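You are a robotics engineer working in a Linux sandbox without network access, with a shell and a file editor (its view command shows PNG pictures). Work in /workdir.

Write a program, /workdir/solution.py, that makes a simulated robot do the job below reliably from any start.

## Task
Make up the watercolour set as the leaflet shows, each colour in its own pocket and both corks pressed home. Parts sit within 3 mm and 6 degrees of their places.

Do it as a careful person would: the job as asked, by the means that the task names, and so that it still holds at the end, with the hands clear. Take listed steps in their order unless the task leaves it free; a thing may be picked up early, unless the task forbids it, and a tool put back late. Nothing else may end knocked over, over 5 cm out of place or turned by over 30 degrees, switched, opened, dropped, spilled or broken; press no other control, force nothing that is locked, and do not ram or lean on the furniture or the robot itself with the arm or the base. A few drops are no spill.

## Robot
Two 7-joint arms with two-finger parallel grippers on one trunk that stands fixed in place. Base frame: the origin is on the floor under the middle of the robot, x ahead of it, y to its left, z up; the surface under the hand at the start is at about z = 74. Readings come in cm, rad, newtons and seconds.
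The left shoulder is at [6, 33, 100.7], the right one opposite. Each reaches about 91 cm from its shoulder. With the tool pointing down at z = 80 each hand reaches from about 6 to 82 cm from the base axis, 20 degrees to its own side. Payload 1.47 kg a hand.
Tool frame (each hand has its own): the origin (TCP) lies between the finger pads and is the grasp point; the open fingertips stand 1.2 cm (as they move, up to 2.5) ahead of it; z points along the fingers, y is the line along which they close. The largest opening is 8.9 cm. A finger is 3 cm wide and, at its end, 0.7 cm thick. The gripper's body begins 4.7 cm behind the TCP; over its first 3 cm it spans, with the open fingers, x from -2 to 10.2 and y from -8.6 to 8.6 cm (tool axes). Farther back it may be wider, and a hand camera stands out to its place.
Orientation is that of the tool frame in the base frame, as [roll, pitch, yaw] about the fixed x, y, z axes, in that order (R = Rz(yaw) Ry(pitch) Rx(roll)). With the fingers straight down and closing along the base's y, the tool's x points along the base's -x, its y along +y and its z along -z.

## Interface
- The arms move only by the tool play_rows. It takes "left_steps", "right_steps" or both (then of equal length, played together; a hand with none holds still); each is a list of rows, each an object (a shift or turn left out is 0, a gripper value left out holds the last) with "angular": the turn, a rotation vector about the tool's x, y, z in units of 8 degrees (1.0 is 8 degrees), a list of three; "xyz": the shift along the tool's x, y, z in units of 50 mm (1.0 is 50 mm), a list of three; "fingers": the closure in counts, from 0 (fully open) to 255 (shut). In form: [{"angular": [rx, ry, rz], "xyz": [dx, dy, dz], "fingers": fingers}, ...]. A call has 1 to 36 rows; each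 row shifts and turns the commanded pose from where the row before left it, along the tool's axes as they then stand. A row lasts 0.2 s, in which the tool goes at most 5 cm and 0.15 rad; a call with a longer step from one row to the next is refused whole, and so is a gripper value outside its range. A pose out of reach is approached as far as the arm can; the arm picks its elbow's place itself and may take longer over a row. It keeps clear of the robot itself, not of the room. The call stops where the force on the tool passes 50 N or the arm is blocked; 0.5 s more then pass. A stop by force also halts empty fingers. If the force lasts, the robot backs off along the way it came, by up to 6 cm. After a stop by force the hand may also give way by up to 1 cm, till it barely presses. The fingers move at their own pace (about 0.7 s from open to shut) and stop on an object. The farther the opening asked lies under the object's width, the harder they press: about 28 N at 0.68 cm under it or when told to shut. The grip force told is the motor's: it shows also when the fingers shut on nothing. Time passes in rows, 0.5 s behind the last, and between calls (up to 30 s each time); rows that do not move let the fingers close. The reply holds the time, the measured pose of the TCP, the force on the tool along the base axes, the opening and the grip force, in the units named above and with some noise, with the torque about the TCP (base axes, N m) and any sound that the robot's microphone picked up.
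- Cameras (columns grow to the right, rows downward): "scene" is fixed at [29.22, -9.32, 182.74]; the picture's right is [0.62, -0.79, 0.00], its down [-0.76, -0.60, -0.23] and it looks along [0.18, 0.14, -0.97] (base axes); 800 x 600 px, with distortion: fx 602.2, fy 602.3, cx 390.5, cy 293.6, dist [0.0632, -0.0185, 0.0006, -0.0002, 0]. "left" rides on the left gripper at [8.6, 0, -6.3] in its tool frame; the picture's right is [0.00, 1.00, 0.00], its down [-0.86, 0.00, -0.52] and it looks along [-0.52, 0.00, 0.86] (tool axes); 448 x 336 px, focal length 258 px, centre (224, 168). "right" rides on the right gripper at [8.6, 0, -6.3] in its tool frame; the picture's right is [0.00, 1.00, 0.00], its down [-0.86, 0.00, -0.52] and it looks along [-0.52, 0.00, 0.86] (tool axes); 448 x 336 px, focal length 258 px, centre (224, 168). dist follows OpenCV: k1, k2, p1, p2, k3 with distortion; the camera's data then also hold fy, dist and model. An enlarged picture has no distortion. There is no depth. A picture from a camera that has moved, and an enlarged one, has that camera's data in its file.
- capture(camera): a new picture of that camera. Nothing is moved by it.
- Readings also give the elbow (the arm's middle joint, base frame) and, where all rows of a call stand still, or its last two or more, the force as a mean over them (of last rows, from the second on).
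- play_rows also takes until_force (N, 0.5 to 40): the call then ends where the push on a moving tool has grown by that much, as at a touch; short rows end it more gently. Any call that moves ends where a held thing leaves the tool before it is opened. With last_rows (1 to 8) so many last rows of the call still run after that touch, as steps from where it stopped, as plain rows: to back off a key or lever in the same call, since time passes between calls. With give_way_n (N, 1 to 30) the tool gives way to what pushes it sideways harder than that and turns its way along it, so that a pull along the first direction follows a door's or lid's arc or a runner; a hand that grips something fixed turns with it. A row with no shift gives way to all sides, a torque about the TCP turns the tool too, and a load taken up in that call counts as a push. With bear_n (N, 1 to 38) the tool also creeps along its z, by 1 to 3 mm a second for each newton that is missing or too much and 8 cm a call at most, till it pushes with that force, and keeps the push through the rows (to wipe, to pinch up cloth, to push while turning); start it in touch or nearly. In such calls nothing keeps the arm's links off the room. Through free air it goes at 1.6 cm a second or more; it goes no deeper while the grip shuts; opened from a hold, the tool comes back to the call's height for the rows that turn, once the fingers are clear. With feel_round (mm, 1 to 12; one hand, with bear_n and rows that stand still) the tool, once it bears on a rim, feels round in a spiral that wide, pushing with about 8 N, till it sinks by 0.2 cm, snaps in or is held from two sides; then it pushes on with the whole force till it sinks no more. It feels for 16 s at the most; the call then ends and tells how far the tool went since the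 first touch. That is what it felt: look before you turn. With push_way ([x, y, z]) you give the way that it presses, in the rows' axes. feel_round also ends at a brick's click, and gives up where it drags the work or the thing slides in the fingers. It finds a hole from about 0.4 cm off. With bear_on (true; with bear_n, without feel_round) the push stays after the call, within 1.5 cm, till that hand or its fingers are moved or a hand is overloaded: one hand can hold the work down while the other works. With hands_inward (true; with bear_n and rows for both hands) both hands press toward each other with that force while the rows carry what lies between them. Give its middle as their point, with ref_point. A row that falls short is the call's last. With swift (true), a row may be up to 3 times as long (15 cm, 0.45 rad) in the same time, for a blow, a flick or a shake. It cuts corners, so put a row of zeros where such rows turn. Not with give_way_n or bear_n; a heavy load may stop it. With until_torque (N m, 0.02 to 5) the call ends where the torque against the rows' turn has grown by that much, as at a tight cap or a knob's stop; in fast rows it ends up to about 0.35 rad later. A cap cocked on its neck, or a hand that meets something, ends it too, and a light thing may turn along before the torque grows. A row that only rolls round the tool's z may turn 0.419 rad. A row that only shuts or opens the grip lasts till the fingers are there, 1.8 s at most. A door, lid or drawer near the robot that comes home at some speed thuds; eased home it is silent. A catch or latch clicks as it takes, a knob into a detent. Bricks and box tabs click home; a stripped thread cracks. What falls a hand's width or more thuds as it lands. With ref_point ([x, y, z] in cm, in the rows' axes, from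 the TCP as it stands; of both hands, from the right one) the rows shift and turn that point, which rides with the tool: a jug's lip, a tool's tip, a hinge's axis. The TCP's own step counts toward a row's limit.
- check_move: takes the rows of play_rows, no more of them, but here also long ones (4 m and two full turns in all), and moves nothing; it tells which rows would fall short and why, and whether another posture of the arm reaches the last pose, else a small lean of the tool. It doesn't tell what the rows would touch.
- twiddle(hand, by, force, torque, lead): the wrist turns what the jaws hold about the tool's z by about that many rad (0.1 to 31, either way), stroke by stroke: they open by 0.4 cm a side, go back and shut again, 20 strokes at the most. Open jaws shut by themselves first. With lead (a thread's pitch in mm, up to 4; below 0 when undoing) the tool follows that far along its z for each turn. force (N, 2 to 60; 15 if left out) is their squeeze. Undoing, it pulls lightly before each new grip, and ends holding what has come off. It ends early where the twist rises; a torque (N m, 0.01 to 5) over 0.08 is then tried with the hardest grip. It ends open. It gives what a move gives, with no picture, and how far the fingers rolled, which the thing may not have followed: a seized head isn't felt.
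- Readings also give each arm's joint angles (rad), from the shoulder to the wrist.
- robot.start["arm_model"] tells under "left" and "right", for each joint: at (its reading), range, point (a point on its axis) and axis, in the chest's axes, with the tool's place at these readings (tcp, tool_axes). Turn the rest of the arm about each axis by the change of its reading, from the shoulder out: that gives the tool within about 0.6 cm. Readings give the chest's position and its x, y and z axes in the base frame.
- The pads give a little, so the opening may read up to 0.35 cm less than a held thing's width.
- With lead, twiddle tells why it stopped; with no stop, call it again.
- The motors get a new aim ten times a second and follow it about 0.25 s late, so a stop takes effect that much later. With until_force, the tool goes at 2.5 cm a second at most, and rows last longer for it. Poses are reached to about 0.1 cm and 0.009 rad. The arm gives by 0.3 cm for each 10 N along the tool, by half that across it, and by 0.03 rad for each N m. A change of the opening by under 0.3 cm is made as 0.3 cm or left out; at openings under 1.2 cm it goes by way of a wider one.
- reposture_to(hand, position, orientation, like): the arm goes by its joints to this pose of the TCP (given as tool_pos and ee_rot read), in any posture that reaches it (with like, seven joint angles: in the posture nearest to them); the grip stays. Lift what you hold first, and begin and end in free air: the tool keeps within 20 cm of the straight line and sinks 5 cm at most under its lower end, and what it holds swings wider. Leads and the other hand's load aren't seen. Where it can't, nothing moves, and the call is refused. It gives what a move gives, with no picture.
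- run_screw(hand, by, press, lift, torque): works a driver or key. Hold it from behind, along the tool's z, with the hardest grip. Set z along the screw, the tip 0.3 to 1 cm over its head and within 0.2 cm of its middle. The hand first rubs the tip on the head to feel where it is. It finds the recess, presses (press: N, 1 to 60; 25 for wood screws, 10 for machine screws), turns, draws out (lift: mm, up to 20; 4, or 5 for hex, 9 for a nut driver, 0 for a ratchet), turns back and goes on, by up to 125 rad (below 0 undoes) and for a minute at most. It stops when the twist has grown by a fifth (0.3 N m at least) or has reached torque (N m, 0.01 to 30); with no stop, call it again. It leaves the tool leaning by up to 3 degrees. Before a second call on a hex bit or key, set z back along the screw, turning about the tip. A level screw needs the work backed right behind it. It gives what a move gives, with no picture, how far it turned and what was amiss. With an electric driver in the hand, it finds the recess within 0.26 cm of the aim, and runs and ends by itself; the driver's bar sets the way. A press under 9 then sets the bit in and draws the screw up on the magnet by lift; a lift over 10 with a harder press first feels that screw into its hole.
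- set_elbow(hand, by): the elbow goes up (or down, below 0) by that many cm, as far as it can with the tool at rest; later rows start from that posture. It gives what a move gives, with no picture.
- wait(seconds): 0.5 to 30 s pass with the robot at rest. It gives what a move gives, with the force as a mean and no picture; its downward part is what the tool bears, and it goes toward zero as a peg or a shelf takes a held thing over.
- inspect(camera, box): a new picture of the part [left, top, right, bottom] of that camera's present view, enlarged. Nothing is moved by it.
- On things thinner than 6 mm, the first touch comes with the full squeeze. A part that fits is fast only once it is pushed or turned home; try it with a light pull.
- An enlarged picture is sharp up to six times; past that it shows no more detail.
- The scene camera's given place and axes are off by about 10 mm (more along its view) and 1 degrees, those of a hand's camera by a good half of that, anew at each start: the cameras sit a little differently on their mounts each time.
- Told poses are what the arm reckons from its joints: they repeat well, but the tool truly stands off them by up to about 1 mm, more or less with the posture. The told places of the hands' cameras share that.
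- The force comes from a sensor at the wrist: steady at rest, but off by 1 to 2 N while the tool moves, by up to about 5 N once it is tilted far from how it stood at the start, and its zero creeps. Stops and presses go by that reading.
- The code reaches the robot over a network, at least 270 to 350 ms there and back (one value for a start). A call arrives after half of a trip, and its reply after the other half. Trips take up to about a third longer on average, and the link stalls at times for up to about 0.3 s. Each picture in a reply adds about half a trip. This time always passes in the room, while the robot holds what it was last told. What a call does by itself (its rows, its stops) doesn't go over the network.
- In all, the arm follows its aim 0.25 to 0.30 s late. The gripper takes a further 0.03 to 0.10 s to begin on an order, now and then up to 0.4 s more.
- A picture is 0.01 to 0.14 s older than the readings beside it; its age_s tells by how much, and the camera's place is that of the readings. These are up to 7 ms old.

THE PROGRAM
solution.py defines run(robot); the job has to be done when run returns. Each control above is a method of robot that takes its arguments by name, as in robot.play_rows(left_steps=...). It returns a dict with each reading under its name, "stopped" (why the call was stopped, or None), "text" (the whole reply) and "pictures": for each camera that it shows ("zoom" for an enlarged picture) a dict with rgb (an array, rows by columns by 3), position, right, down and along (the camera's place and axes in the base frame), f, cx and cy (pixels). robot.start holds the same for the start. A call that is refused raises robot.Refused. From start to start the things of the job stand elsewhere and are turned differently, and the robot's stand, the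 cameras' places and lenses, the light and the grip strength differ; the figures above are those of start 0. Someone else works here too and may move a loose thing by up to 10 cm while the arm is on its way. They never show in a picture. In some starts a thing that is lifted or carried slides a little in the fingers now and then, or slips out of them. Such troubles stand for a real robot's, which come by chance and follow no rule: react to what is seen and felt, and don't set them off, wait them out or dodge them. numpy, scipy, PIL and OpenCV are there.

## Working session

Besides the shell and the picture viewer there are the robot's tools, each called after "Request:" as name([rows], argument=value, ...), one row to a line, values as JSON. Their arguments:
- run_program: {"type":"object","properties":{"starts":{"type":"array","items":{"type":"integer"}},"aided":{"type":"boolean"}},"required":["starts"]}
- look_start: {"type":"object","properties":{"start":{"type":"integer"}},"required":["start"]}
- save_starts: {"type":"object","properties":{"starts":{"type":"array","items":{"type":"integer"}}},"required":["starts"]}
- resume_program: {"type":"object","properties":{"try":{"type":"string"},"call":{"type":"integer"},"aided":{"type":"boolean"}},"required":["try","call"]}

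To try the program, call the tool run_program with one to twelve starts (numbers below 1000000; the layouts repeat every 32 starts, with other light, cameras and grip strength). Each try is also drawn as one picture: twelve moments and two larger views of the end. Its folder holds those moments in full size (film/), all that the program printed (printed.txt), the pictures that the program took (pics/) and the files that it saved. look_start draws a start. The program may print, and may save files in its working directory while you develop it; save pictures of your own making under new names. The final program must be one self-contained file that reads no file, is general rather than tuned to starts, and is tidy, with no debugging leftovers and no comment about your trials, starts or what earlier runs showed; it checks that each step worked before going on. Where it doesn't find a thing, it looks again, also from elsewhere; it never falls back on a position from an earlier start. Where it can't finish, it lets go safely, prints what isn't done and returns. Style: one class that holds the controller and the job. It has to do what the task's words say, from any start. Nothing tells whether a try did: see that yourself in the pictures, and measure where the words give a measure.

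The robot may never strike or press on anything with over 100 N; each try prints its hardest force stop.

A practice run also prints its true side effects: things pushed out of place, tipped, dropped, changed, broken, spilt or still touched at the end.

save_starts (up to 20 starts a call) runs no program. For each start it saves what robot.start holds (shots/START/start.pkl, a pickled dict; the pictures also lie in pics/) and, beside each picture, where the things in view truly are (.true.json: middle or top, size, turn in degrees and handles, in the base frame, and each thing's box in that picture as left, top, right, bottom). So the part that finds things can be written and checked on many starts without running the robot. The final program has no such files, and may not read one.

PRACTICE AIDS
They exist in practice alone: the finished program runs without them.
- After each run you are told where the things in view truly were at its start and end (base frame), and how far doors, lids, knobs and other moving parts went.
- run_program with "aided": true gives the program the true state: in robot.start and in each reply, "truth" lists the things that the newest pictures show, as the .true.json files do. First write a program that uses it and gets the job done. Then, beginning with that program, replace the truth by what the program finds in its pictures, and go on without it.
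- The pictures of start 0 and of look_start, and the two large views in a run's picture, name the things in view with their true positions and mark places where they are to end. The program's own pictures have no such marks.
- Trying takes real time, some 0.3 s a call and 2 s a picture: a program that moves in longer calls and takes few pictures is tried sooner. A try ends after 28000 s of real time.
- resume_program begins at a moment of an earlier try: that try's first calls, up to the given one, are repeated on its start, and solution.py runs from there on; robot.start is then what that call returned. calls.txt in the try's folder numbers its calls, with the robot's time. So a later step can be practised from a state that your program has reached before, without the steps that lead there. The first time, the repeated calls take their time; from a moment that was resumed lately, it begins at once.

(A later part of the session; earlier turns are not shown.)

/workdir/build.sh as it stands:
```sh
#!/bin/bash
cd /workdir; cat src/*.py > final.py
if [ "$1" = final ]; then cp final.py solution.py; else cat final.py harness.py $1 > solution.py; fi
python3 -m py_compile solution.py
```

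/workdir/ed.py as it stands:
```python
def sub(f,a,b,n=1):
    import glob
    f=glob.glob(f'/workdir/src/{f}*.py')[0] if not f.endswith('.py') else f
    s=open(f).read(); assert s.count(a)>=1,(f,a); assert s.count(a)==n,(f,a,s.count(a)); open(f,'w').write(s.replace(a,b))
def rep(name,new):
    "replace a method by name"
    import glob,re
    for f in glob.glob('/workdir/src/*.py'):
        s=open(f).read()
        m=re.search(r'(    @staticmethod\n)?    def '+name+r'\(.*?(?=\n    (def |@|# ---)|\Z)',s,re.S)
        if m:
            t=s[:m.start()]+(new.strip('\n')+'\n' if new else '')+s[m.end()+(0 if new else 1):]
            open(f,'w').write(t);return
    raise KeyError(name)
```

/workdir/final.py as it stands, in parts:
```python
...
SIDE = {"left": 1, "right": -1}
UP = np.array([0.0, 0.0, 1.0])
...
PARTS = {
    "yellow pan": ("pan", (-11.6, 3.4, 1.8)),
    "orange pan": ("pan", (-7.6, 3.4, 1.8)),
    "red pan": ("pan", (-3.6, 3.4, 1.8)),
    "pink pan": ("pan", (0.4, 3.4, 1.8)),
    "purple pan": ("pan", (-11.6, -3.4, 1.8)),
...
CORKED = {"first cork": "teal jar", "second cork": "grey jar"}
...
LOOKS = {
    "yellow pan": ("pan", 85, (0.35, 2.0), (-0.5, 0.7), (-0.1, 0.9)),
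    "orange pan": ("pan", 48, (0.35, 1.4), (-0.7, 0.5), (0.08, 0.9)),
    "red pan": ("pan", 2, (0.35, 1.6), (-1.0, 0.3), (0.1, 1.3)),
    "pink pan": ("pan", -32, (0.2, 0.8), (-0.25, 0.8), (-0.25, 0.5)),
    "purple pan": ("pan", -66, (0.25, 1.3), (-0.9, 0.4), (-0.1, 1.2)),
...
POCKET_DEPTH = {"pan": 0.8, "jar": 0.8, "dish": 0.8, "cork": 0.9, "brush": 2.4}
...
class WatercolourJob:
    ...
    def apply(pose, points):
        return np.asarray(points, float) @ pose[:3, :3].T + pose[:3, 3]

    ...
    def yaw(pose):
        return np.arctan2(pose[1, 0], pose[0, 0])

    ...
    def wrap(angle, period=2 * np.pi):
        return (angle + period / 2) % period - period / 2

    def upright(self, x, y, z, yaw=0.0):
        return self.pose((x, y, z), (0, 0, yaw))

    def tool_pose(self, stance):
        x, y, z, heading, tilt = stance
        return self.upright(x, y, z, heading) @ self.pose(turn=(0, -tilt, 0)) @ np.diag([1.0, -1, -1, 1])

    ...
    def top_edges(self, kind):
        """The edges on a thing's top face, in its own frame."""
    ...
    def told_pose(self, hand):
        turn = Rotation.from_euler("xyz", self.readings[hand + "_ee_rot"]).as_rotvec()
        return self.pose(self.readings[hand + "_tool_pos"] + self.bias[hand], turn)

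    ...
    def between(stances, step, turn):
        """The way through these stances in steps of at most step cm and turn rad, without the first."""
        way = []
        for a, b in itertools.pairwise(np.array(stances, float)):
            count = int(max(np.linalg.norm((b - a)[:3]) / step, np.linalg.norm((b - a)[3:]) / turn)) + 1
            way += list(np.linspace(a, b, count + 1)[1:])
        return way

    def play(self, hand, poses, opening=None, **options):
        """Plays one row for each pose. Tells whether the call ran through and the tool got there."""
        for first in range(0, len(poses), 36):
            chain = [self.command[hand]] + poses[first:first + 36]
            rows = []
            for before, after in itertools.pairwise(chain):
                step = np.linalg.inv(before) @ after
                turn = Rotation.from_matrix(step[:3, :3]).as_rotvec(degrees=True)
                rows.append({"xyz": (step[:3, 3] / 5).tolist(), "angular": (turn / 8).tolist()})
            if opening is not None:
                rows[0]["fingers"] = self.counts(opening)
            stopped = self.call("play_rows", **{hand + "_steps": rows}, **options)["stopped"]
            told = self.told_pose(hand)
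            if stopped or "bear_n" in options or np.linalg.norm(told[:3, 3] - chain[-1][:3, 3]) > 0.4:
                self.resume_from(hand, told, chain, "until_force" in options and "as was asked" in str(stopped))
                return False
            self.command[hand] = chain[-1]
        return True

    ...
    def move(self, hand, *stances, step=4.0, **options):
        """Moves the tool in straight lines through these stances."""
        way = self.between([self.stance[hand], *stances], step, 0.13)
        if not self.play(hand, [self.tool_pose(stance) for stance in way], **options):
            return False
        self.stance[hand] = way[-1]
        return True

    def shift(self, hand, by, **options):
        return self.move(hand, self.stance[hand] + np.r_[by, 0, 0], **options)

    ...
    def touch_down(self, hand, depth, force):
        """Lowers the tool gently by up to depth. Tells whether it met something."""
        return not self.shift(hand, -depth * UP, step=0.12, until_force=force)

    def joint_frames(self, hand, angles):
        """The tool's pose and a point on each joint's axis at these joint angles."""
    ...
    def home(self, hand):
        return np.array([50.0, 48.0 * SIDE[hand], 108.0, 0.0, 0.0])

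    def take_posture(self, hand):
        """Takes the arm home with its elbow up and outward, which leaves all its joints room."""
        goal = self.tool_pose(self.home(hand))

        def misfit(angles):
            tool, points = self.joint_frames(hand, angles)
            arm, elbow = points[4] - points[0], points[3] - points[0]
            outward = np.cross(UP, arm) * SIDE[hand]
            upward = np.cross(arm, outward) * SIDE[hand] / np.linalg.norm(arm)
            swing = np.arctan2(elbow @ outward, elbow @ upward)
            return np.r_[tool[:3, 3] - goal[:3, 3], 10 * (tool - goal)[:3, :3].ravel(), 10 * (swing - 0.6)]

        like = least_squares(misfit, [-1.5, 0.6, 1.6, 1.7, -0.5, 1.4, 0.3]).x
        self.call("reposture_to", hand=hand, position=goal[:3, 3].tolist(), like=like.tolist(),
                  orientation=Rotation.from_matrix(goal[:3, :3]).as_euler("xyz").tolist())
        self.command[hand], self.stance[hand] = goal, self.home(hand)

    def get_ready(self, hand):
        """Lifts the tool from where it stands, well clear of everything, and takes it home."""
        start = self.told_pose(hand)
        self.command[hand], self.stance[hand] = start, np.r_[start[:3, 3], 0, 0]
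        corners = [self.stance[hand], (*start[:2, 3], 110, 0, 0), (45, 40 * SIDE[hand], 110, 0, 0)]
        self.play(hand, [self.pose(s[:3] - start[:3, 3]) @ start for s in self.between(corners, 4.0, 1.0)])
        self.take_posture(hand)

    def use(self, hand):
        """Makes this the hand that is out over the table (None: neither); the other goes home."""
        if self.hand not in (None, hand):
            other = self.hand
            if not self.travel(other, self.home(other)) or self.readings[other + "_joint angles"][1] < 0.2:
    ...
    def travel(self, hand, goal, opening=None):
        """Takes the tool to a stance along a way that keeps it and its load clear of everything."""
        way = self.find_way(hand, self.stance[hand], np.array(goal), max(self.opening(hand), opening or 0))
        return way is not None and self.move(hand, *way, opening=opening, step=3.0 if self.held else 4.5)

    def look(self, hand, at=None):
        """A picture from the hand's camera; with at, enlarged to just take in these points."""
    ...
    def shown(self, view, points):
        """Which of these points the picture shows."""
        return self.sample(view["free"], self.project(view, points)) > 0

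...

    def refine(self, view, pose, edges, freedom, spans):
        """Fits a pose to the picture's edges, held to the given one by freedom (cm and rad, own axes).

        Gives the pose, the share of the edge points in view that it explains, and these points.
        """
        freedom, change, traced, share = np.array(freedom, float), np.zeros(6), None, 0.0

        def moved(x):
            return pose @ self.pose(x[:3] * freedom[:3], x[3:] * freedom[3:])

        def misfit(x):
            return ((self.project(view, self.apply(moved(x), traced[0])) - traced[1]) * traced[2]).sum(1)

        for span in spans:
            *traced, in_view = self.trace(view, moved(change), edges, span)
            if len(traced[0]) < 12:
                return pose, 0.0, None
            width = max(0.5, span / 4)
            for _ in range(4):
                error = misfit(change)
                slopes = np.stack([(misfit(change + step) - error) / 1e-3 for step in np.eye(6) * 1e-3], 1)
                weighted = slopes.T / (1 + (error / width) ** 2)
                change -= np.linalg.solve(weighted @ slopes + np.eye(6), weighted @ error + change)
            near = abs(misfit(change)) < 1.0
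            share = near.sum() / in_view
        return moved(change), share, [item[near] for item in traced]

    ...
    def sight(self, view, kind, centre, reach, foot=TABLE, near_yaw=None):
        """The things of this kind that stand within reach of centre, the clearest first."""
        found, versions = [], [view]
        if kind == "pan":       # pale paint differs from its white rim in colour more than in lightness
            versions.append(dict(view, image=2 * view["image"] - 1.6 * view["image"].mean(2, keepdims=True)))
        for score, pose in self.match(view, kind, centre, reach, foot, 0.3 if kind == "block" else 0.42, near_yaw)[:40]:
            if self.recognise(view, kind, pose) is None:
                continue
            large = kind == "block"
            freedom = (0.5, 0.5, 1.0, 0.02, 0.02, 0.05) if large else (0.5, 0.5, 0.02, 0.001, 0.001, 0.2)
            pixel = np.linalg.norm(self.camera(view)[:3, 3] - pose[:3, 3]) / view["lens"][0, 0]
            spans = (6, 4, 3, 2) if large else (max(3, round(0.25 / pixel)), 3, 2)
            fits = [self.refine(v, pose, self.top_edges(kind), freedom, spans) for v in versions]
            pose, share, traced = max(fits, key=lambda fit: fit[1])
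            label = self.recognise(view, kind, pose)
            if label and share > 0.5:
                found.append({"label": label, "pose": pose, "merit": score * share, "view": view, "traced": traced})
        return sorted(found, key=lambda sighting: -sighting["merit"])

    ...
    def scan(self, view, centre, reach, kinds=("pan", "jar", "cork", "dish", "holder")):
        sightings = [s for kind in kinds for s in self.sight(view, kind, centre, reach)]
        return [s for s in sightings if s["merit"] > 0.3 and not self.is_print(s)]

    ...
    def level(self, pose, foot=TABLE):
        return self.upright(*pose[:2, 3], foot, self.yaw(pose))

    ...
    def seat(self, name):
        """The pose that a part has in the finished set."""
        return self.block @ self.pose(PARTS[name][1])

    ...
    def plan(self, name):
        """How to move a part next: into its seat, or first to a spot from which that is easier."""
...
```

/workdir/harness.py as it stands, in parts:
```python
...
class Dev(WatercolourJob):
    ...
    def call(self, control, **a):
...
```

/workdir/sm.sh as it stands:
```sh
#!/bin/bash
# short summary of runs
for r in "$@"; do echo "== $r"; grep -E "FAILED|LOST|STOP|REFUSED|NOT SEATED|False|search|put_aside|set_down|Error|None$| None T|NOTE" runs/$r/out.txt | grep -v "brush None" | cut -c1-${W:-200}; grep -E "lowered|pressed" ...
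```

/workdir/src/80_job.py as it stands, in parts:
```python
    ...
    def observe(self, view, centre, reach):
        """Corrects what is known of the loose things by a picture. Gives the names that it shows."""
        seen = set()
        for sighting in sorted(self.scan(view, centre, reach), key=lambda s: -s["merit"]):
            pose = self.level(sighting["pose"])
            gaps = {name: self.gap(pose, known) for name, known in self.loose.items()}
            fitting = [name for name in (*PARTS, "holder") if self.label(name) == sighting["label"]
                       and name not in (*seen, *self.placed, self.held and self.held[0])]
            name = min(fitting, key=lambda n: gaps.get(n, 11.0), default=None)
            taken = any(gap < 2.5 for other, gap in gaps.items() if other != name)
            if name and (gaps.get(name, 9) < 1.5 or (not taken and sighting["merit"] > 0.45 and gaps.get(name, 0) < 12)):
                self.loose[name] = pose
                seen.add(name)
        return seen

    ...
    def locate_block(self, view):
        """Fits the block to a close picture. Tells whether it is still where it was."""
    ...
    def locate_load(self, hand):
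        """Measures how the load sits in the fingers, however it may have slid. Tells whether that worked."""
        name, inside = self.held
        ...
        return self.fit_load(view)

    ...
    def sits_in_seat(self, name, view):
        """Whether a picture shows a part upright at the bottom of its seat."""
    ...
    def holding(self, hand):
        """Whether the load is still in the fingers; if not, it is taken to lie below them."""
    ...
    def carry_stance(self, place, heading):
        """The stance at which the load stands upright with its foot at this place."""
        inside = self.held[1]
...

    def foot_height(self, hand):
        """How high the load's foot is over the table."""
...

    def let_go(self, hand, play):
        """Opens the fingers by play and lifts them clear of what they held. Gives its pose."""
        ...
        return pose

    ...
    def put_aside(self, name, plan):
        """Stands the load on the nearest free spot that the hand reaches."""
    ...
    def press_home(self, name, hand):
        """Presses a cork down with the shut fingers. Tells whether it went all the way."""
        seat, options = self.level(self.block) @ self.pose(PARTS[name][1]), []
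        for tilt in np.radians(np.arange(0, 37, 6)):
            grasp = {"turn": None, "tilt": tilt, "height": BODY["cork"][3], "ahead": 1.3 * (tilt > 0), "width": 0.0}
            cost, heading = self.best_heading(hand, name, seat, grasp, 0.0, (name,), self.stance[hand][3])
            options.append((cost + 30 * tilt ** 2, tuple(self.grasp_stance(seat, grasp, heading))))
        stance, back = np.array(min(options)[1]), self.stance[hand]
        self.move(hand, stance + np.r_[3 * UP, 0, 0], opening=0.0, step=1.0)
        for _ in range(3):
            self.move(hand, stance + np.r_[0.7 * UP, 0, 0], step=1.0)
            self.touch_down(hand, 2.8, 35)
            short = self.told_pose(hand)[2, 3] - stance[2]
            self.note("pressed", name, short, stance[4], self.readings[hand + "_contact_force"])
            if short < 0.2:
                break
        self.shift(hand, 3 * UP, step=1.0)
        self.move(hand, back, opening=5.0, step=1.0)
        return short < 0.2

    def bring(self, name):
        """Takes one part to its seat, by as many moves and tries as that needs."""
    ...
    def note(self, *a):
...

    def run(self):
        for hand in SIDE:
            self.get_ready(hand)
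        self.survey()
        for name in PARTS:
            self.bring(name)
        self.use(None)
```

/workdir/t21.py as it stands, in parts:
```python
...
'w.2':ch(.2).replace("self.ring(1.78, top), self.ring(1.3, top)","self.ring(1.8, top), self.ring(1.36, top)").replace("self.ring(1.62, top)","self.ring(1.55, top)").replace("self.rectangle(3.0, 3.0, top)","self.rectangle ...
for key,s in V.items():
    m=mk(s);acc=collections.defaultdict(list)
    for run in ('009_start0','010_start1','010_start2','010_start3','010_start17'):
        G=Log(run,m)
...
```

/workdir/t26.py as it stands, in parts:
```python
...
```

View /tmp/s.png

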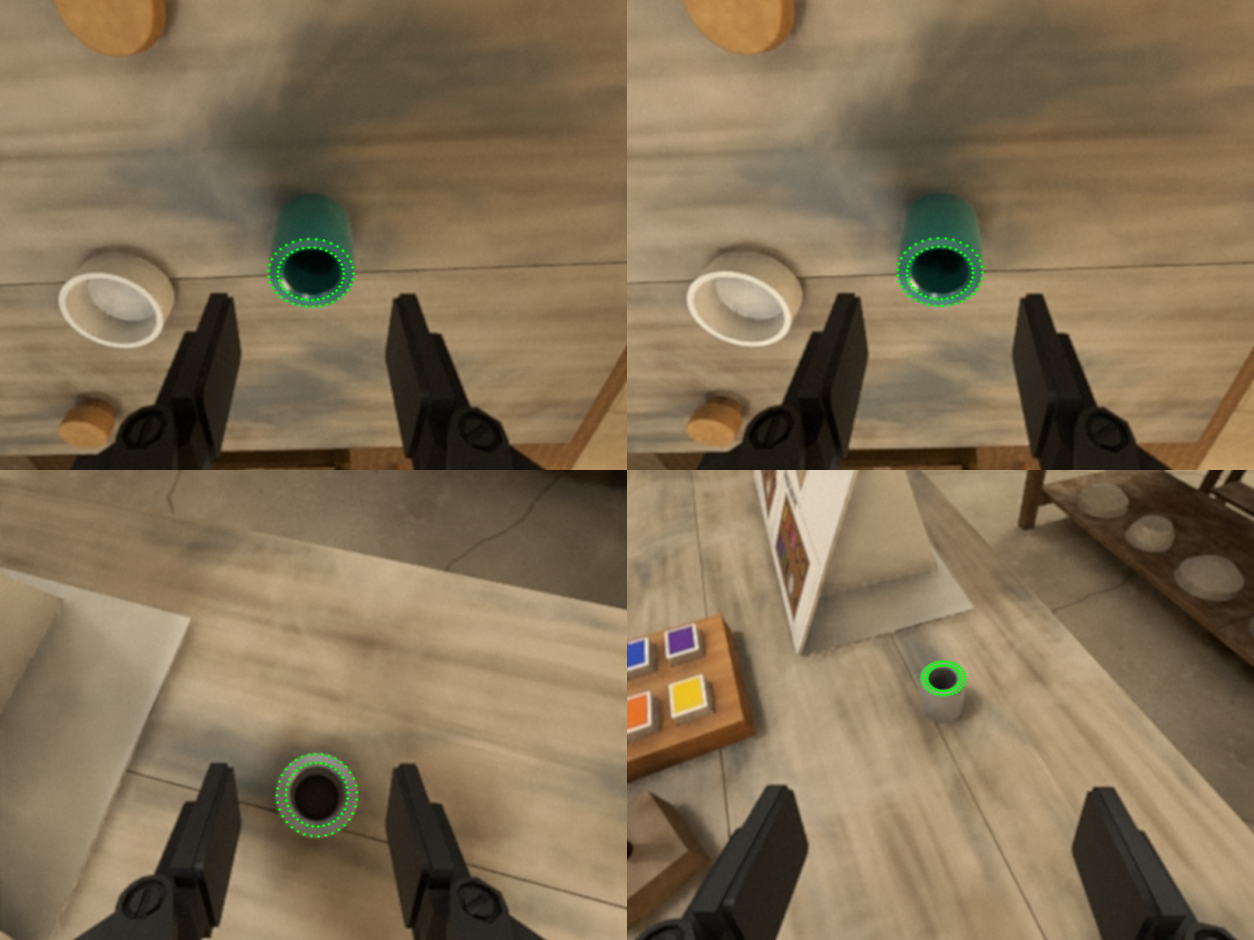

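```bash
cd /workdir && cat > e4.py <<'E'
from ed import *
sub('50','def refine(self, view, pose, edges, freedom, spans):','def refine(self, view, pose, edges, freedom, spans, tolerance=1.0):')
sub('50','near = abs(misfit(change)) < 1.0','near = abs(misfit(change)) < tolerance')
sub('60','''            fits = [self.refine(v, pose, self.top_edges(kind), freedom, spans) for v in versions]
''','''            tolerance = max(1.0, 0.1 / pixel) if kind in ("jar", "cork", "holder") else 1.0
            fits = [self.refine(v, pose, self.top_edges(kind), freedom, spans, tolerance) for v in versions]
''')
sub('60','(max(3, round(0.25 / pixel)), 3, 2)','(max(3, round(0.25 / pixel)), 3, 3, 2)')
sub('60','''            if label and share > 0.5:
                found.append({"label": label, "pose": pose, "merit": score * share, "view": view, "traced": traced})
''','''            if label and share > (0.35 if score > 0.7 else 0.5):
                found.append({"label": label, "pose": pose, "merit": score * max(share, 0.5), "view": view,
                              "traced": traced})
''')
rep('take_posture','''
    def take_posture(self, hand, swing):
        """Takes the arm home by its joints, with the elbow swung outward by so much from straight up."""
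        goal = self.tool_pose(self.home(hand))

        def misfit(angles):
            tool, points = self.joint_frames(hand, angles)
            arm, elbow = points[4] - points[0], points[3] - points[0]
            outward = np.cross(UP, arm) * SIDE[hand]
            upward = np.cross(arm, outward) * SIDE[hand] / np.linalg.norm(arm)
            swung = np.arctan2(elbow @ outward, elbow @ upward)
            return np.r_[tool[:3, 3] - goal[:3, 3], 10 * (tool - goal)[:3, :3].ravel(), 10 * (swung - swing)]

        like = least_squares(misfit, [-1.5, 0.6, 1.6, 1.7, -0.5, 1.4, 0.3]).x
        try:
            self.call("reposture_to", hand=hand, position=goal[:3, 3].tolist(), like=like.tolist(),
                      orientation=Rotation.from_matrix(goal[:3, :3]).as_euler("xyz").tolist())
        except self.robot.Refused:
            return False
        self.command[hand], self.stance[hand] = goal, self.home(hand)
        return True
''')
rep('get_ready','''
    def get_ready(self, hand):
        """Lifts the tool well clear of everything and takes it home, in a posture that leaves all joints room."""
        start = self.told_pose(hand)
        self.command[hand], self.stance[hand] = start, np.array([45, 40 * SIDE[hand], 110, 0, 0.0])
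        corners = [(*start[:3, 3], 0, 0), (*start[:2, 3], 110, 0, 0), self.stance[hand]]
        self.play(hand, [self.pose(s[:3] - start[:3, 3]) @ start for s in self.between(corners, 4.0, 1.0)])
        for swing in (0.6, 0.3, 0.6, 0.8, 0.6, 0.15, 0.6):
            if self.take_posture(hand, swing) and swing == 0.6:
                return
        self.move(hand, self.home(hand))
''')
sub('40','def play(self, hand, poses, opening=None, **options):','def play(self, hand, poses, opening=None, give=0.4, **options):')
sub('40','''"""Plays one row for each pose. Tells whether the call ran through and the tool got there."""''','''"""Plays one row for each pose. Tells whether the call ran through and the tool got within give."""''')
sub('40','''if stopped or "bear_n" in options or np.linalg.norm(told[:3, 3] - chain[-1][:3, 3]) > 0.4:''','''if stopped or np.linalg.norm(told[:3, 3] - chain[-1][:3, 3]) > give:''')
sub('80','''        for sighting in sorted(self.scan(view, centre, reach), key=lambda s: -s["merit"]):
            pose = self.level(sighting["pose"])
''','''        for sighting in sorted(self.scan(view, centre, reach), key=lambda s: -s["merit"]):
            pose = self.level(sighting["pose"])
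            if self.shown(view, self.apply(pose, self.top_edges(LOOKS[sighting["label"]][0])[:, :3])).mean() < 0.8:
                continue
''')
rep('insert','''
    def bearing_point(self, hand):
        """Presses the load lightly on what it has met. Gives where it bears, from the middle of its foot."""
        wrenches = []
        for drop in (-0.15, 0.45):
            self.play(hand, [self.tool_pose(self.stance[hand] - np.r_[drop * UP, 0, 0])] * 3, give=1.0)
            wrenches.append([self.readings[hand + "_contact_force"], self.readings[hand + "_moment"]])
        force, moment = np.subtract(*wrenches[::-1])
        moment = 100 * moment - np.cross(self.command[hand][:3, :3] @ self.held[1][:3, 3], force)
        self.note("bearing", self.upright(0, 0, 0, -self.stance[hand][3])[:3, :3] @ (np.cross(UP, moment) / max(force[2], 3.0)), self.upright(0, 0, 0, -self.stance[hand][3])[:3, :3] @ force)
        return np.cross(UP, moment) / max(force[2], 3.0)

    def lower_in(self, name, hand):
        """Lowers the load into its seat, easing it off any edge that it meets. Tells whether it got down."""
        kind, floor = self.kind(name), PARTS[name][1][2]
        for _ in range(5):
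            self.touch_down(hand, self.foot_height(hand) - floor + 1.5, 12)
            if not self.holding(hand):
                return False
            short = self.foot_height(hand) - floor
            self.note("lowered", name, 0.0, short)
            if short < (0.45 if kind == "cork" else 0.3):
                return True
            if short > POCKET_DEPTH[kind] + 0.4:
                return False
            bearing = self.bearing_point(hand)
            self.shift(hand, 0.25 * UP)
            self.shift(hand, -0.1 * bearing / max(np.linalg.norm(bearing), 0.3))
        return False

    def insert(self, name, plan):
        """Carries the load over its seat, lines it up by the camera and lowers it to the bottom."""
        hand, kind, heading = plan["hand"], self.kind(name), plan["put_heading"]
        depth = POCKET_DEPTH[kind]
        for _ in range(3):
            self.travel(hand, self.carry_stance(self.seat(name)[:3, 3] + (depth + 2.5) * UP, heading))
            if not self.holding(hand):
                return
            if not self.locate_load(hand):
                break
            view = self.look(hand)
            if not self.locate_block(view):
                break
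            if kind == "pan":
                heading += self.wrap(self.yaw(self.block) - self.yaw(view["tool"] @ self.held[1]), np.pi)
            place = self.apply(self.upright(*self.seat(name)[:3, 3], heading), (-0.04, 0, depth + 0.4))
            self.move(hand, self.carry_stance(place, heading), step=1.0)
            if self.holding(hand) and self.lower_in(name, hand):
                self.let_go(hand, 2.0 if kind == "brush" else 0.6)
                self.placed.add(name)
                if kind == "cork":
                    self.press_home(name, hand)
                if not self.sits_in_seat(name, self.look(hand)):
                    self.note("NOT SEATED", name)
            if not self.held:
                return
        self.put_aside(name, plan)
''')
sub('80','self.touch_down(hand, 2.8, 35)','self.touch_down(hand, 3.5, 35)')
sub('80','''        for name in PARTS:
            self.bring(name)
''','''        for name in PARTS:
            if name not in CORKED or CORKED[name] in self.placed:
                self.bring(name)
''')
E
python3 e4.py && ./build.sh && python3 t26.py && python3 - <<'E'
s=open('/workdir/t21.py').read()
a=s.index("o2=");b=s.index("for key,s in")
open('/workdir/t21.py','w').write(s[:a]+"V={'base':src}\n"+s[b:].replace("'010_start17')","'010_start17','011_start4','011_start5','011_start8')"))
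E
python3 t21.py
```

```text
207 [57.5, -35.6, 76.0] [ 57.54 -35.58  74.  ] [-2.89  0.  ]
   0.7971369028091431 [ 57.24 -35.58  74.  ] teal jar [array([-178.78,    0.47,   -0.26], dtype=float32), array([175.99,   0.81,  -1.33], dtype=float32)]
   0.40003734827041626 [ 60.24 -35.43  74.  ] grey jar [array([139.99,   0.06,  -0.4 ], dtype=float32), array([175.36,   0.54,  -0.68], dtype=float32)]
[('teal jar', np.float64(0.39856845140457153))]
211 [57.5, -35.6, 76.0] [ 57.55 -35.59  74.  ] [-2.89  0.  ]
   0.805875301361084 [ 57.25 -35.59  74.  ] teal jar [array([179.59,   0.43,  -0.18], dtype=float32), array([178.12,   0.82,  -1.25], dtype=float32)]
   0.41446974873542786 [ 60.25 -35.44  74.  ] None [array([118.  ,   0.07,  -0.34], dtype=float32), array([174.52,   0.55,  -0.59], dtype=float32)]
[('teal jar', 0.402937650680542)]
229 [90.8, -11.6, 76.0] [ 90.74 -11.61  74.  ] [14.16 48.  ]
   0.9145395755767822 [ 90.74 -11.61  74.  ] grey jar [array([-106.77,    0.04,   -0.11], dtype=float32), array([51.18,  0.31, -1.68], dtype=float32)]
[('grey jar', np.float64(0.5080775419871013))]
233 [90.8, -11.6, 76.0] [ 90.8 -11.6  74. ] [65.72 66.  ]
   0.8636640310287476 [ 90.65 -11.6   74.  ] grey jar [array([-114.71,    0.1 ,    0.23], dtype=float32), array([-82.66,   0.05,  -0.83], dtype=float32)]
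[('grey jar', np.float64(0.5757760206858317))]
base {'yellow': (0.69, 0.85), 'orange': (0.89, 0.91), 'red pa': (0.86, 0.91), 'pink p': (0.84, 0.88), 'purple': (0.88, 0.92), 'blue p': (0.91, 0.93), 'green ': (0.88, 0.92), 'black ': (0.87, 0.92), 'jar': (0.63, 0.74), 'cork': (0.75, 0.8), 'dish': (0.73, 0.81), 'holder': (0.46, 0.5)}
```

Request:
run_program(starts=[8,18,21,9,11], aided=true)

```text
start 8: the program ran to its end; ended at 664 s after 327 calls; force stops 0; side effects: none; picture: runs/012_start8/film.png
truly, at the start (base frame, cm): beech paint block middle [59.7, -1.7, 76.1], turned -178.0 degrees; yellow paint pan middle [43.3, 12.2, 74.9], turned 52.0 degrees; orange paint pan middle [45.3, 24.2, 74.9], turned -59.0 degrees; red paint pan middle [64.3, 13.2, 74.9], turned -25.0 degrees; pink paint pan middle [48.9, 55.1, 74.9], turned 73.0 degrees; purple paint pan middle [54.5, 26.1, 74.9], turned -138.0 degrees; blue paint pan middle [50.2, 15.4, 74.9], turned 85.0 degrees; green paint pan middle [59.5, 49.9, 74.9], turned -115.0 degrees; black paint pan middle [60.4, 26.9, 74.9], turned -87.0 degrees; teal water jar middle [57.5, -35.6, 76.0], turned -123.0 degrees; grey water jar middle [90.8, -11.6, 76.0], turned 26.0 degrees; mixing dish middle [53.9, -25.0, 74.9], turned -26.0 degrees; wash brush middle [66.8, -15.6, 80.9], turned -66.0 degrees; cork stopper middle [67.4, -29.3, 75.0], turned -114.0 degrees; cork stopper middle [43.1, -19.4, 75.0], turned -108.0 degrees; drilled brush block middle [66.8, -15.6, 75.5], turned -66.0 degrees
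truly, at the end (base frame, cm): beech paint block middle [59.7, -1.7, 76.1], turned -178.0 degrees; yellow paint pan middle [71.5, -4.6, 76.7], turned 2.0 degrees; orange paint pan middle [67.5, -4.7, 76.7], turned -178.0 degrees; red paint pan middle [63.5, -5.0, 76.7], turned 2.0 degrees; pink paint pan middle [59.4, -5.1, 76.7], turned 3.0 degrees; purple paint pan middle [71.2, 2.2, 76.7], turned -178.0 degrees; blue paint pan middle [67.2, 2.0, 76.7], turned -178.0 degrees; green paint pan middle [58.4, 41.7, 74.9], turned 106.0 degrees; black paint pan middle [59.2, 1.7, 76.7], turned -177.0 degrees; teal water jar middle [54.3, -5.5, 77.8], turned -92.0 degrees; grey water jar middle [48.3, -5.7, 77.8], turned 45.0 degrees; mixing dish middle [53.2, 1.6, 76.7], turned 16.0 degrees; wash brush middle [47.2, 1.3, 82.1], turned -42.0 degrees; cork stopper middle [54.3, -5.5, 80.0], turned -88.0 degrees; cork stopper middle [48.3, -5.7, 80.0], turned -95.0 degrees

start 18: the program ran to its end; ended at 549 s after 264 calls; force stops 0; side effects: none; picture: runs/012_start18/film.png
truly, at the start (base frame, cm): beech paint block middle [69.4, 6.6, 76.1], turned -90.0 degrees; yellow paint pan middle [56.0, 13.2, 74.9], turned 76.0 degrees; orange paint pan middle [48.8, 39.0, 74.9], turned 46.0 degrees; red paint pan middle [63.5, 29.5, 74.9], turned -101.0 degrees; pink paint pan middle [55.5, 25.0, 74.9], turned 78.0 degrees; purple paint pan middle [49.9, 2.7, 74.9], turned 52.0 degrees; blue paint pan middle [48.5, 15.8, 74.9], turned 88.0 degrees; green paint pan middle [74.0, 26.2, 74.9], turned -62.0 degrees; black paint pan middle [55.0, 38.2, 74.9], turned -168.0 degrees; teal water jar middle [54.5, -4.7, 76.0], turned 78.0 degrees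; grey water jar middle [62.1, -29.4, 76.0], turned -101.0 degrees; mixing dish middle [58.7, -15.9, 74.9], turned 138.0 degrees; wash brush middle [69.5, -20.4, 80.9], turned -92.0 degrees; cork stopper middle [88.2, -20.7, 75.0], turned 142.0 degrees; cork stopper middle [71.3, -27.6, 75.0], turned -88.0 degrees
truly, at the end (base frame, cm): beech paint block middle [69.5, 6.6, 76.1], turned -90.0 degrees; yellow paint pan middle [73.0, 18.1, 76.7], turned 90.0 degrees; orange paint pan middle [72.9, 14.1, 76.7], turned -90.0 degrees; red paint pan middle [72.9, 10.1, 76.7], turned 90.0 degrees; pink paint pan middle [72.9, 6.1, 76.7], turned -90.0 degrees; purple paint pan middle [66.2, 18.2, 76.7], turned 90.0 degrees; blue paint pan middle [66.2, 14.2, 76.7], turned 90.0 degrees; green paint pan middle [66.2, 10.2, 76.7], turned -91.0 degrees; black paint pan middle [66.1, 6.2, 76.7], turned 89.0 degrees; teal water jar middle [73.1, 1.0, 77.8], turned 105.0 degrees; grey water jar middle [73.1, -5.0, 77.8], turned -67.0 degrees; mixing dish middle [65.9, 0.2, 76.7], turned 165.0 degrees; wash brush middle [65.8, -5.8, 82.1], turned -79.0 degrees; cork stopper middle [73.1, -5.0, 80.0], turned 156.0 degrees; cork stopper middle [73.1, 1.0, 80.0], turned -126.0 degrees

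start 21: the program ran to its end; ended at 641 s after 309 calls; force stops 0; side effects: none; picture: runs/012_start21/film.png
truly, at the start (base frame, cm): beech paint block middle [68.6, -10.9, 76.1], turned -87.0 degrees; yellow paint pan middle [54.9, -5.1, 74.9], turned -122.0 degrees; orange paint pan middle [78.5, 21.3, 74.9], turned -63.0 degrees; red paint pan middle [61.8, 9.8, 74.9], turned 120.0 degrees; pink paint pan middle [52.3, 37.0, 74.9], turned -80.0 degrees; purple paint pan middle [47.4, 22.1, 74.9], turned -41.0 degrees; blue paint pan middle [65.4, 28.7, 74.9], turned 83.0 degrees; green paint pan middle [82.2, 3.2, 74.9], turned 105.0 degrees; black paint pan middle [48.5, 27.9, 74.9], turned -117.0 degrees; teal water jar middle [63.3, -33.7, 76.0], turned -87.0 degrees; grey water jar middle [66.5, -48.0, 76.0], turned 167.0 degrees; mixing dish middle [55.9, -12.3, 74.9], turned 16.0 degrees; wash brush middle [74.9, -37.7, 80.9], turned -120.0 degrees; cork stopper middle [62.0, -39.1, 75.0], turned -93.0 degrees; cork stopper middle [50.6, -19.5, 75.0], turned 153.0 degrees
truly, at the end (base frame, cm): beech paint block middle [68.7, -10.9, 76.1], turned -87.0 degrees; yellow paint pan middle [53.3, 1.3, 74.9], turned -124.0 degrees; orange paint pan middle [78.5, 21.3, 74.9], turned -63.0 degrees; red paint pan middle [71.9, -7.2, 76.7], turned 93.0 degrees; pink paint pan middle [72.1, -11.1, 76.7], turned -87.0 degrees; purple paint pan middle [64.7, 0.5, 76.7], turned -88.0 degrees; blue paint pan middle [64.9, -3.5, 76.7], turned -87.0 degrees; green paint pan middle [65.1, -7.5, 76.7], turned -87.0 degrees; black paint pan middle [65.4, -11.5, 76.7], turned -87.0 degrees; teal water jar middle [72.6, -16.3,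 77.8], turned -135.0 degrees; grey water jar middle [72.9, -22.3, 77.8], turned -116.0 degrees; mixing dish middle [65.5, -17.5, 76.7], turned 52.0 degrees; wash brush middle [65.7, -23.4, 82.1], turned -107.0 degrees; cork stopper middle [72.6, -16.3, 80.0], turned -72.0 degrees; cork stopper middle [72.9, -22.3, 80.0], turned 145.0 degrees; drilled brush block middle [74.9, -37.7, 75.5], turned -120.0 degrees

start 9: the program ran to its end; ended at 626 s after 302 calls; force stops 0; side effects: none; picture: runs/012_start9/film.png
truly, at the start (base frame, cm): beech paint block middle [68.0, 2.8, 76.1], turned 88.0 degrees; yellow paint pan middle [55.9, -2.1, 74.9], turned 8.0 degrees; orange paint pan middle [39.2, 5.7, 74.9], turned -107.0 degrees; red paint pan middle [60.0, 34.2, 74.9], turned -78.0 degrees; pink paint pan middle [45.4, 34.8, 74.9], turned -98.0 degrees; purple paint pan middle [54.3, 3.6, 74.9], turned -71.0 degrees; blue paint pan middle [46.4, 24.7, 74.9], turned -152.0 degrees; green paint pan middle [45.4, 10.9, 74.9], turned -94.0 degrees; black paint pan middle [47.1, 42.8, 74.9], turned 14.0 degrees; teal water jar middle [56.7, -38.7, 76.0], turned -132.0 degrees; grey water jar middle [43.2, -48.7, 76.0], turned -99.0 degrees; mixing dish middle [60.3, -24.2, 74.9], turned -20.0 degrees; wash brush middle [72.8, -25.2, 80.9], turned -120.0 degrees; cork stopper middle [51.4, -11.9, 75.0], turned -150.0 degrees; cork stopper middle [40.1, -12.7, 75.0], turned 85.0 degrees
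truly, at the end (base frame, cm): beech paint block middle [68.0, 2.8, 76.1], turned 88.0 degrees; yellow paint pan middle [64.2, -8.7, 76.7], turned 88.0 degrees; orange paint pan middle [64.3, -4.6, 76.7], turned -92.0 degrees; red paint pan middle [64.5, -0.7, 76.7], turned -92.0 degrees; pink paint pan middle [64.6, 3.3, 76.7], turned 88.0 degrees; purple paint pan middle [71.0, -8.9, 76.7], turned -93.0 degrees; blue paint pan middle [71.1, -4.9, 76.7], turned -92.0 degrees; green paint pan middle [71.3, -1.0, 76.7], turned -92.0 degrees; black paint pan middle [71.4, 3.1, 76.7], turned -92.0 degrees; teal water jar middle [57.0, -37.6, 75.9], turned 173.0 degrees; grey water jar middle [64.8, 14.5, 77.8], turned -36.0 degrees; mixing dish middle [71.9, 9.1, 76.7], turned -39.0 degrees; wash brush middle [72.0, 15.1, 82.1], turned -90.0 degrees; cork stopper middle [51.4, -11.9, 75.0], turned -150.0 degrees; cork stopper middle [64.8, 14.5, 80.0], turned 118.0 degrees

start 11: the program ran to its end; ended at 291 s after 134 calls; force stops 0; side effects: none; picture: runs/012_start11/film.png
truly, at the start (base frame, cm): beech paint block middle [67.7, -6.5, 76.1], turned -94.0 degrees; yellow paint pan middle [65.1, 39.3, 74.9], turned -82.0 degrees; orange paint pan middle [69.5, 31.5, 74.9], turned -116.0 degrees; red paint pan middle [55.9, -17.8, 74.9], turned -109.0 degrees; pink paint pan middle [61.5, 18.9, 74.9], turned -65.0 degrees; purple paint pan middle [61.3, 32.3, 74.9], turned 161.0 degrees; blue paint pan middle [64.6, 12.1, 74.9], turned 81.0 degrees; green paint pan middle [54.0, 9.7, 74.9], turned 30.0 degrees; black paint pan middle [58.6, 43.7, 74.9], turned -57.0 degrees; teal water jar middle [58.9, -36.5, 76.0], turned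 93.0 degrees; grey water jar middle [55.0, -6.3, 76.0], turned -16.0 degrees; mixing dish middle [56.3, -47.2, 74.9], turned -159.0 degrees; wash brush middle [78.1, -33.2, 80.9], turned -104.0 degrees; cork stopper middle [48.2, 7.5, 75.0], turned 163.0 degrees; cork stopper middle [83.0, -16.6, 75.0], turned 151.0 degrees; drilled brush block middle [78.1, -33.2, 75.5], turned -104.0 degrees
truly, at the end (base frame, cm): beech paint block middle [67.7, -6.5, 76.1], turned -94.0 degrees; yellow paint pan middle [65.1, 39.3, 74.9], turned -82.0 degrees; orange paint pan middle [70.5, 31.0, 74.9], turned 178.0 degrees; red paint pan middle [55.9, -17.8, 74.9], turned -109.0 degrees; pink paint pan middle [61.5, 18.9, 74.9], turned -65.0 degrees; purple paint pan middle [61.3, 32.3, 74.9], turned 161.0 degrees; blue paint pan middle [64.6, 12.1, 74.9], turned 81.0 degrees; green paint pan middle [54.0, 9.7, 74.9], turned 30.0 degrees; black paint pan middle [58.6, 43.7, 74.9], turned -57.0 degrees; teal water jar middle [58.9, -36.5, 76.0], turned 93.0 degrees; grey water jar middle [55.0, -6.3, 76.0], turned -16.0 degrees; mixing dish middle [56.3, -47.2, 74.9], turned -159.0 degrees; wash brush middle [78.1, -33.2, 80.9], turned -104.0 degrees; cork stopper middle [48.2, 7.5, 75.0], turned 163.0 degrees; cork stopper middle [83.0, -16.6, 75.0], turned 151.0 degrees
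```

```bash
cd /workdir; W=170 ./sm.sh 012_start8 012_start18 012_start21 012_start9 012_start11; grep -h -A1 bearing runs/012*/out.txt | cut -c1-110 | grep -v '^--' | head -60
```

```text
== 012_start8
[108 236s] pick purple pan False 5.00 None
[148 310s]     STOP play_rows stopped in row 4 (left hand): the held thing left the tool; the commanded pose is now the measured one
[148 310s]   travel FAILED left [63.08  1.87 82.47  0.04  0.  ] [60.07 42.16 82.47  0.96  0.  ] (-0.89 0.61 0.83 1.86 -0.56 0.93 1.17)
[148 310s]   holding LOST 2.80
[148 310s] insert green pan False T[58.4, 41.7, 74.9] y106.0 t180 z[74.0, 75.9]
[175 363s]   search green pan False
[175 363s] pick green pan False 8.89 None
[197 409s] search green pan False
[244 511s] set_down grey jar <43.62 11.58 74.00 y49.7 t0.0> T[43.6, 11.6, 76.0] y62.0 t0 z[74.0, 78.0]
yellow 0.06 orange 0.08 red 0.09 pink 0.12 purple 0.11 blue 0.64 blue 0.09 black 0.10 teal jar 0.52 teal jar -0.05 grey jar 0.01 first cork 0.10 pressed first cork 0.05 second cork 0.13 pressed second cork 0.07 dish -0.03 brush -0.06 
== 012_start18
[214 452s] set_down second cork <49.48 2.47 74.00 y39.1 t0.0> T[49.4, 2.5, 75.0] y173.0 t0 z[74.0, 76.1] | T[73.1, 0.9, 80.0] y-126.0 t0 z[78.9, 81.0]
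yellow 0.00 orange -0.01 red -0.04 pink -0.01 purple -0.02 blue -0.02 green -0.03 black -0.04 teal jar -0.06 grey jar 0.05 first cork 0.17 pressed first cork 0.01 0.31 second cork 0.20 pressed second cork 0.14 0.21 dish 0.02 brush -0.00 
== 012_start21
[48 111s]   search yellow pan True
[48 111s] pick yellow pan False 8.87 None
[52 117s]   search yellow pan True
[52 117s] pick yellow pan False 8.87 None
[56 124s]   search yellow pan True
[56 124s] pick yellow pan False 8.87 None
[60 130s]   search yellow pan True
[60 130s] pick yellow pan False 8.87 None
[64 137s]   search yellow pan True
[64 137s] pick yellow pan False 8.87 None
[68 143s]   search yellow pan True
[68 143s] pick yellow pan False 8.87 None
[72 152s]   search orange pan True
[72 152s] pick orange pan False 8.87 None
[76 160s]   search orange pan True
[76 160s] pick orange pan False 8.87 None
[80 168s]   search orange pan True
[80 168s] pick orange pan False 8.84 None
[84 177s]   search orange pan True
[84 177s] pick orange pan False 8.87 None
[88 185s]   search orange pan True
[88 185s] pick orange pan False 8.84 None
[92 193s]   search orange pan True
[92 193s] pick orange pan False 8.87 None
[118 258s] set_down pink pan <49.50 -4.97 74.00 y-0.1 t0.0> T[49.4, -4.8, 74.9] y180.0 t0 z[74.0, 75.8]
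[174 384s] set_down green pan <57.03 14.54 74.00 y-0.1 t0.0> T[56.9, 14.6, 74.9] y0.0 t0 z[74.0, 75.8]
[196 432s]     STOP play_rows stopped in row 10 (right hand): the held thing left the tool; the commanded pose is now the measured one
[196 432s]   travel FAILED right [ 65.45 -11.66  82.65   1.62   0.21] [57.75  6.3  82.6   1.39  0.21] (-2.16 -0.72 2.67 1.56 0.61 0.86 -1.15)
[196 432s]   holding LOST 2.81
[196 432s] insert black pan False T[55.9, 8.8, 74.9] y-88.0 t0 z[74.0, 75.8]
[198 434s] pick black pan False 4.99 None
red 0.06 pink 0.06 purple 0.07 blue -0.06 green -0.02 black 0.01 teal jar 0.02 grey jar 0.01 first cork 0.15 pressed first cork 0.03 second cork 0.15 pressed second cork 0.08 dish 0.03 brush 0.01 
== 012_start9
[77 168s]   holding LOST 2.79
[79 171s] pick red pan False 5.01 None
[83 177s]   search red pan True
[83 177s] pick red pan False 8.88 None
[184 379s]     STOP play_rows stopped in row 6 (right hand): the held thing left the tool; the commanded pose is now the measured one
[184 379s]   travel FAILED right [64.34  8.33 83.11  0.88  0.1 ] [ 58.29 -26.85  83.12   0.14   0.1 ] (-0.90 0.62 1.10 2.05 -0.78 0.83 0.50)
[184 379s]   holding LOST 3.00
[184 379s] insert teal jar False T[57.0, -37.6, 75.9] y173.0 t90 z[73.3, 78.5]
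[194 401s]       REFUSED reposture_to it found no way there; nothing moved
[213 438s]   search teal jar False
[213 438s] pick teal jar False 8.88 None
[233 478s] search teal jar False
yellow -0.05 orange -0.01 red -0.05 pink -0.04 purple 0.15 blue 0.15 green 0.13 black 0.49 black -0.00 grey jar 0.16 second cork -0.04 pressed second cork -0.07 dish -0.10 brush -0.47 
== 012_start11
[44 100s] grey jar None T[55.0, -6.3, 76.0] y-16.0 t0 z[74.0, 78.0]
[44 100s] plan yellow pan None
[50 115s]   travel FAILED left [71.53  0.82 82.73 -1.64  0.21] [69.62 31.41 80.63  1.12  0.21] (-0.48 0.85 0.77 1.52 -0.90 1.05 1.70)
[52 115s]   locate_block False <67.63 -6.63 74.00 y-93.8 t0.0> T[67.7, -6.5, 76.1] y-94.0 t0 z[74.0, 78.2]
[56 130s]     set_down orange pan <70.64 30.94 74.00 y-1.4 t0.0> T[70.5, 31.0, 74.9] y179.0 t0 z[74.0, 75.8]
[56 130s]   put_aside orange pan
[56 130s] insert orange pan False T[70.5, 31.0, 74.9] y179.0 t0 z[74.0, 75.8]
[62 140s]   travel FAILED left [71.53  0.82 82.73 -1.64  0.21] [70.6  30.95 80.63 -0.02  0.21] (-0.71 0.94 0.97 1.62 -0.99 0.89 0.57)
[64 140s]   locate_block False <67.63 -6.63 74.00 y-93.8 t0.0> T[67.7, -6.5, 76.1] y-94.0 t0 z[74.0, 78.2]
[68 153s]     set_down orange pan <70.74 30.97 74.00 y-1.8 t0.0> T[70.5, 31.0, 74.9] y178.0 t0 z[74.0, 75.8]
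[68 153s]   put_aside orange pan
[68 153s] insert orange pan False T[70.5, 31.0, 74.9] y178.0 t0 z[74.0, 75.8]
[74 162s]   travel FAILED left [71.53  0.82 82.73 -1.64  0.21] [70.66 30.95 80.63 -0.04  0.21] (-0.70 0.93 0.95 1.62 -0.97 0.87 0.54)
[76 162s]   locate_block False <67.63 -6.63 74.00 y-93.8 t0.0> T[67.7, -6.5, 76.1] y-94.0 t0 z[74.0, 78.2]
[80 175s]     set_down orange pan <70.64 30.92 74.00 y-1.7 t0.0> T[70.4, 31.0, 74.9] y178.0 t0 z[74.0, 75.8]
[80 175s]   put_aside orange pan
[80 175s] insert orange pan False T[70.4, 31.0, 74.9] y178.0 t0 z[74.0, 75.8]
[86 185s]   travel FAILED left [71.53  0.82 82.73 -1.64  0.21] [70.57 30.93 80.63 -0.03  0.21] (-0.69 0.91 0.93 1.62 -0.95 0.86 0.55)
[88 185s]   locate_block False <67.63 -6.63 74.00 y-93.8 t0.0> T[67.7, -6.5, 76.1] y-94.0 t0 z[74.0, 78.2]
[92 198s]     set_down orange pan <70.65 30.95 74.00 y-1.7 t0.0> T[70.5, 31.0, 74.9] y178.0 t0 z[74.0, 75.8]
[92 198s]   put_aside orange pan
[92 198s] insert orange pan False T[70.5, 31.0, 74.9] y178.0 t0 z[74.0, 75.8]
[98 208s]   travel FAILED left [71.53  0.82 82.73 -1.64  0.21] [70.59 30.96 80.63 -0.03  0.21] (-0.68 0.90 0.92 1.63 -0.93 0.85 0.52)
[100 208s]   locate_block False <67.63 -6.63 74.00 y-93.8 t0.0> T[67.7, -6.5, 76.1] y-94.0 t0 z[74.0, 78.2]
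[104 221s]     set_down orange pan <70.77 31.03 74.00 y-1.8 t0.0> T[70.6, 31.1, 74.9] y178.0 t0 z[74.0, 75.8]
[104 221s]   put_aside orange pan
[104 221s] insert orange pan False T[70.6, 31.1, 74.9] y178.0 t0 z[74.0, 75.8]
[110 232s]   travel FAILED left [71.53  0.82 82.73 -1.64  0.21] [70.69 31.05 80.63 -0.03  0.21] (-0.67 0.89 0.90 1.62 -0.91 0.84 0.52)
[112 232s]   locate_block False <67.63 -6.63 74.00 y-93.8 t0.0> T[67.7, -6.5, 76.1] y-94.0 t0 z[74.0, 78.2]
[116 244s]     set_down orange pan <70.70 30.99 74.00 y-1.9 t0.0> T[70.5, 31.0, 74.9] y178.0 t0 z[74.0, 75.8]
[116 244s]   put_aside orange pan
[116 244s] insert orange pan False T[70.5, 31.0, 74.9] y178.0 t0 z[74.0, 75.8]
[116 244s] plan red pan None
[116 244s] plan pink pan None
[116 244s] plan purple pan None
[116 244s] plan blue pan None
[116 244s] plan green pan None
[116 244s] plan black pan None
[116 244s] plan teal jar None
[133 286s] search grey jar False
[133 286s] plan dish None

[135 287s]   bearing [-0.   -0.11  0.  ] [-3.51  2.44  7.5 ]
[138 293s]   lowered blue pan 0.00 0.09
[228 472s]   bearing [1.53 0.24 0.  ] [-4.94 -0.18  8.4 ]
[231 477s]   lowered teal jar 0.00 -0.05
[170 352s]   bearing [-0.24  1.15  0.  ] [-1.54 -3.57  7.  ]
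[173 358s]   lowered black pan 0.00 -0.00
```

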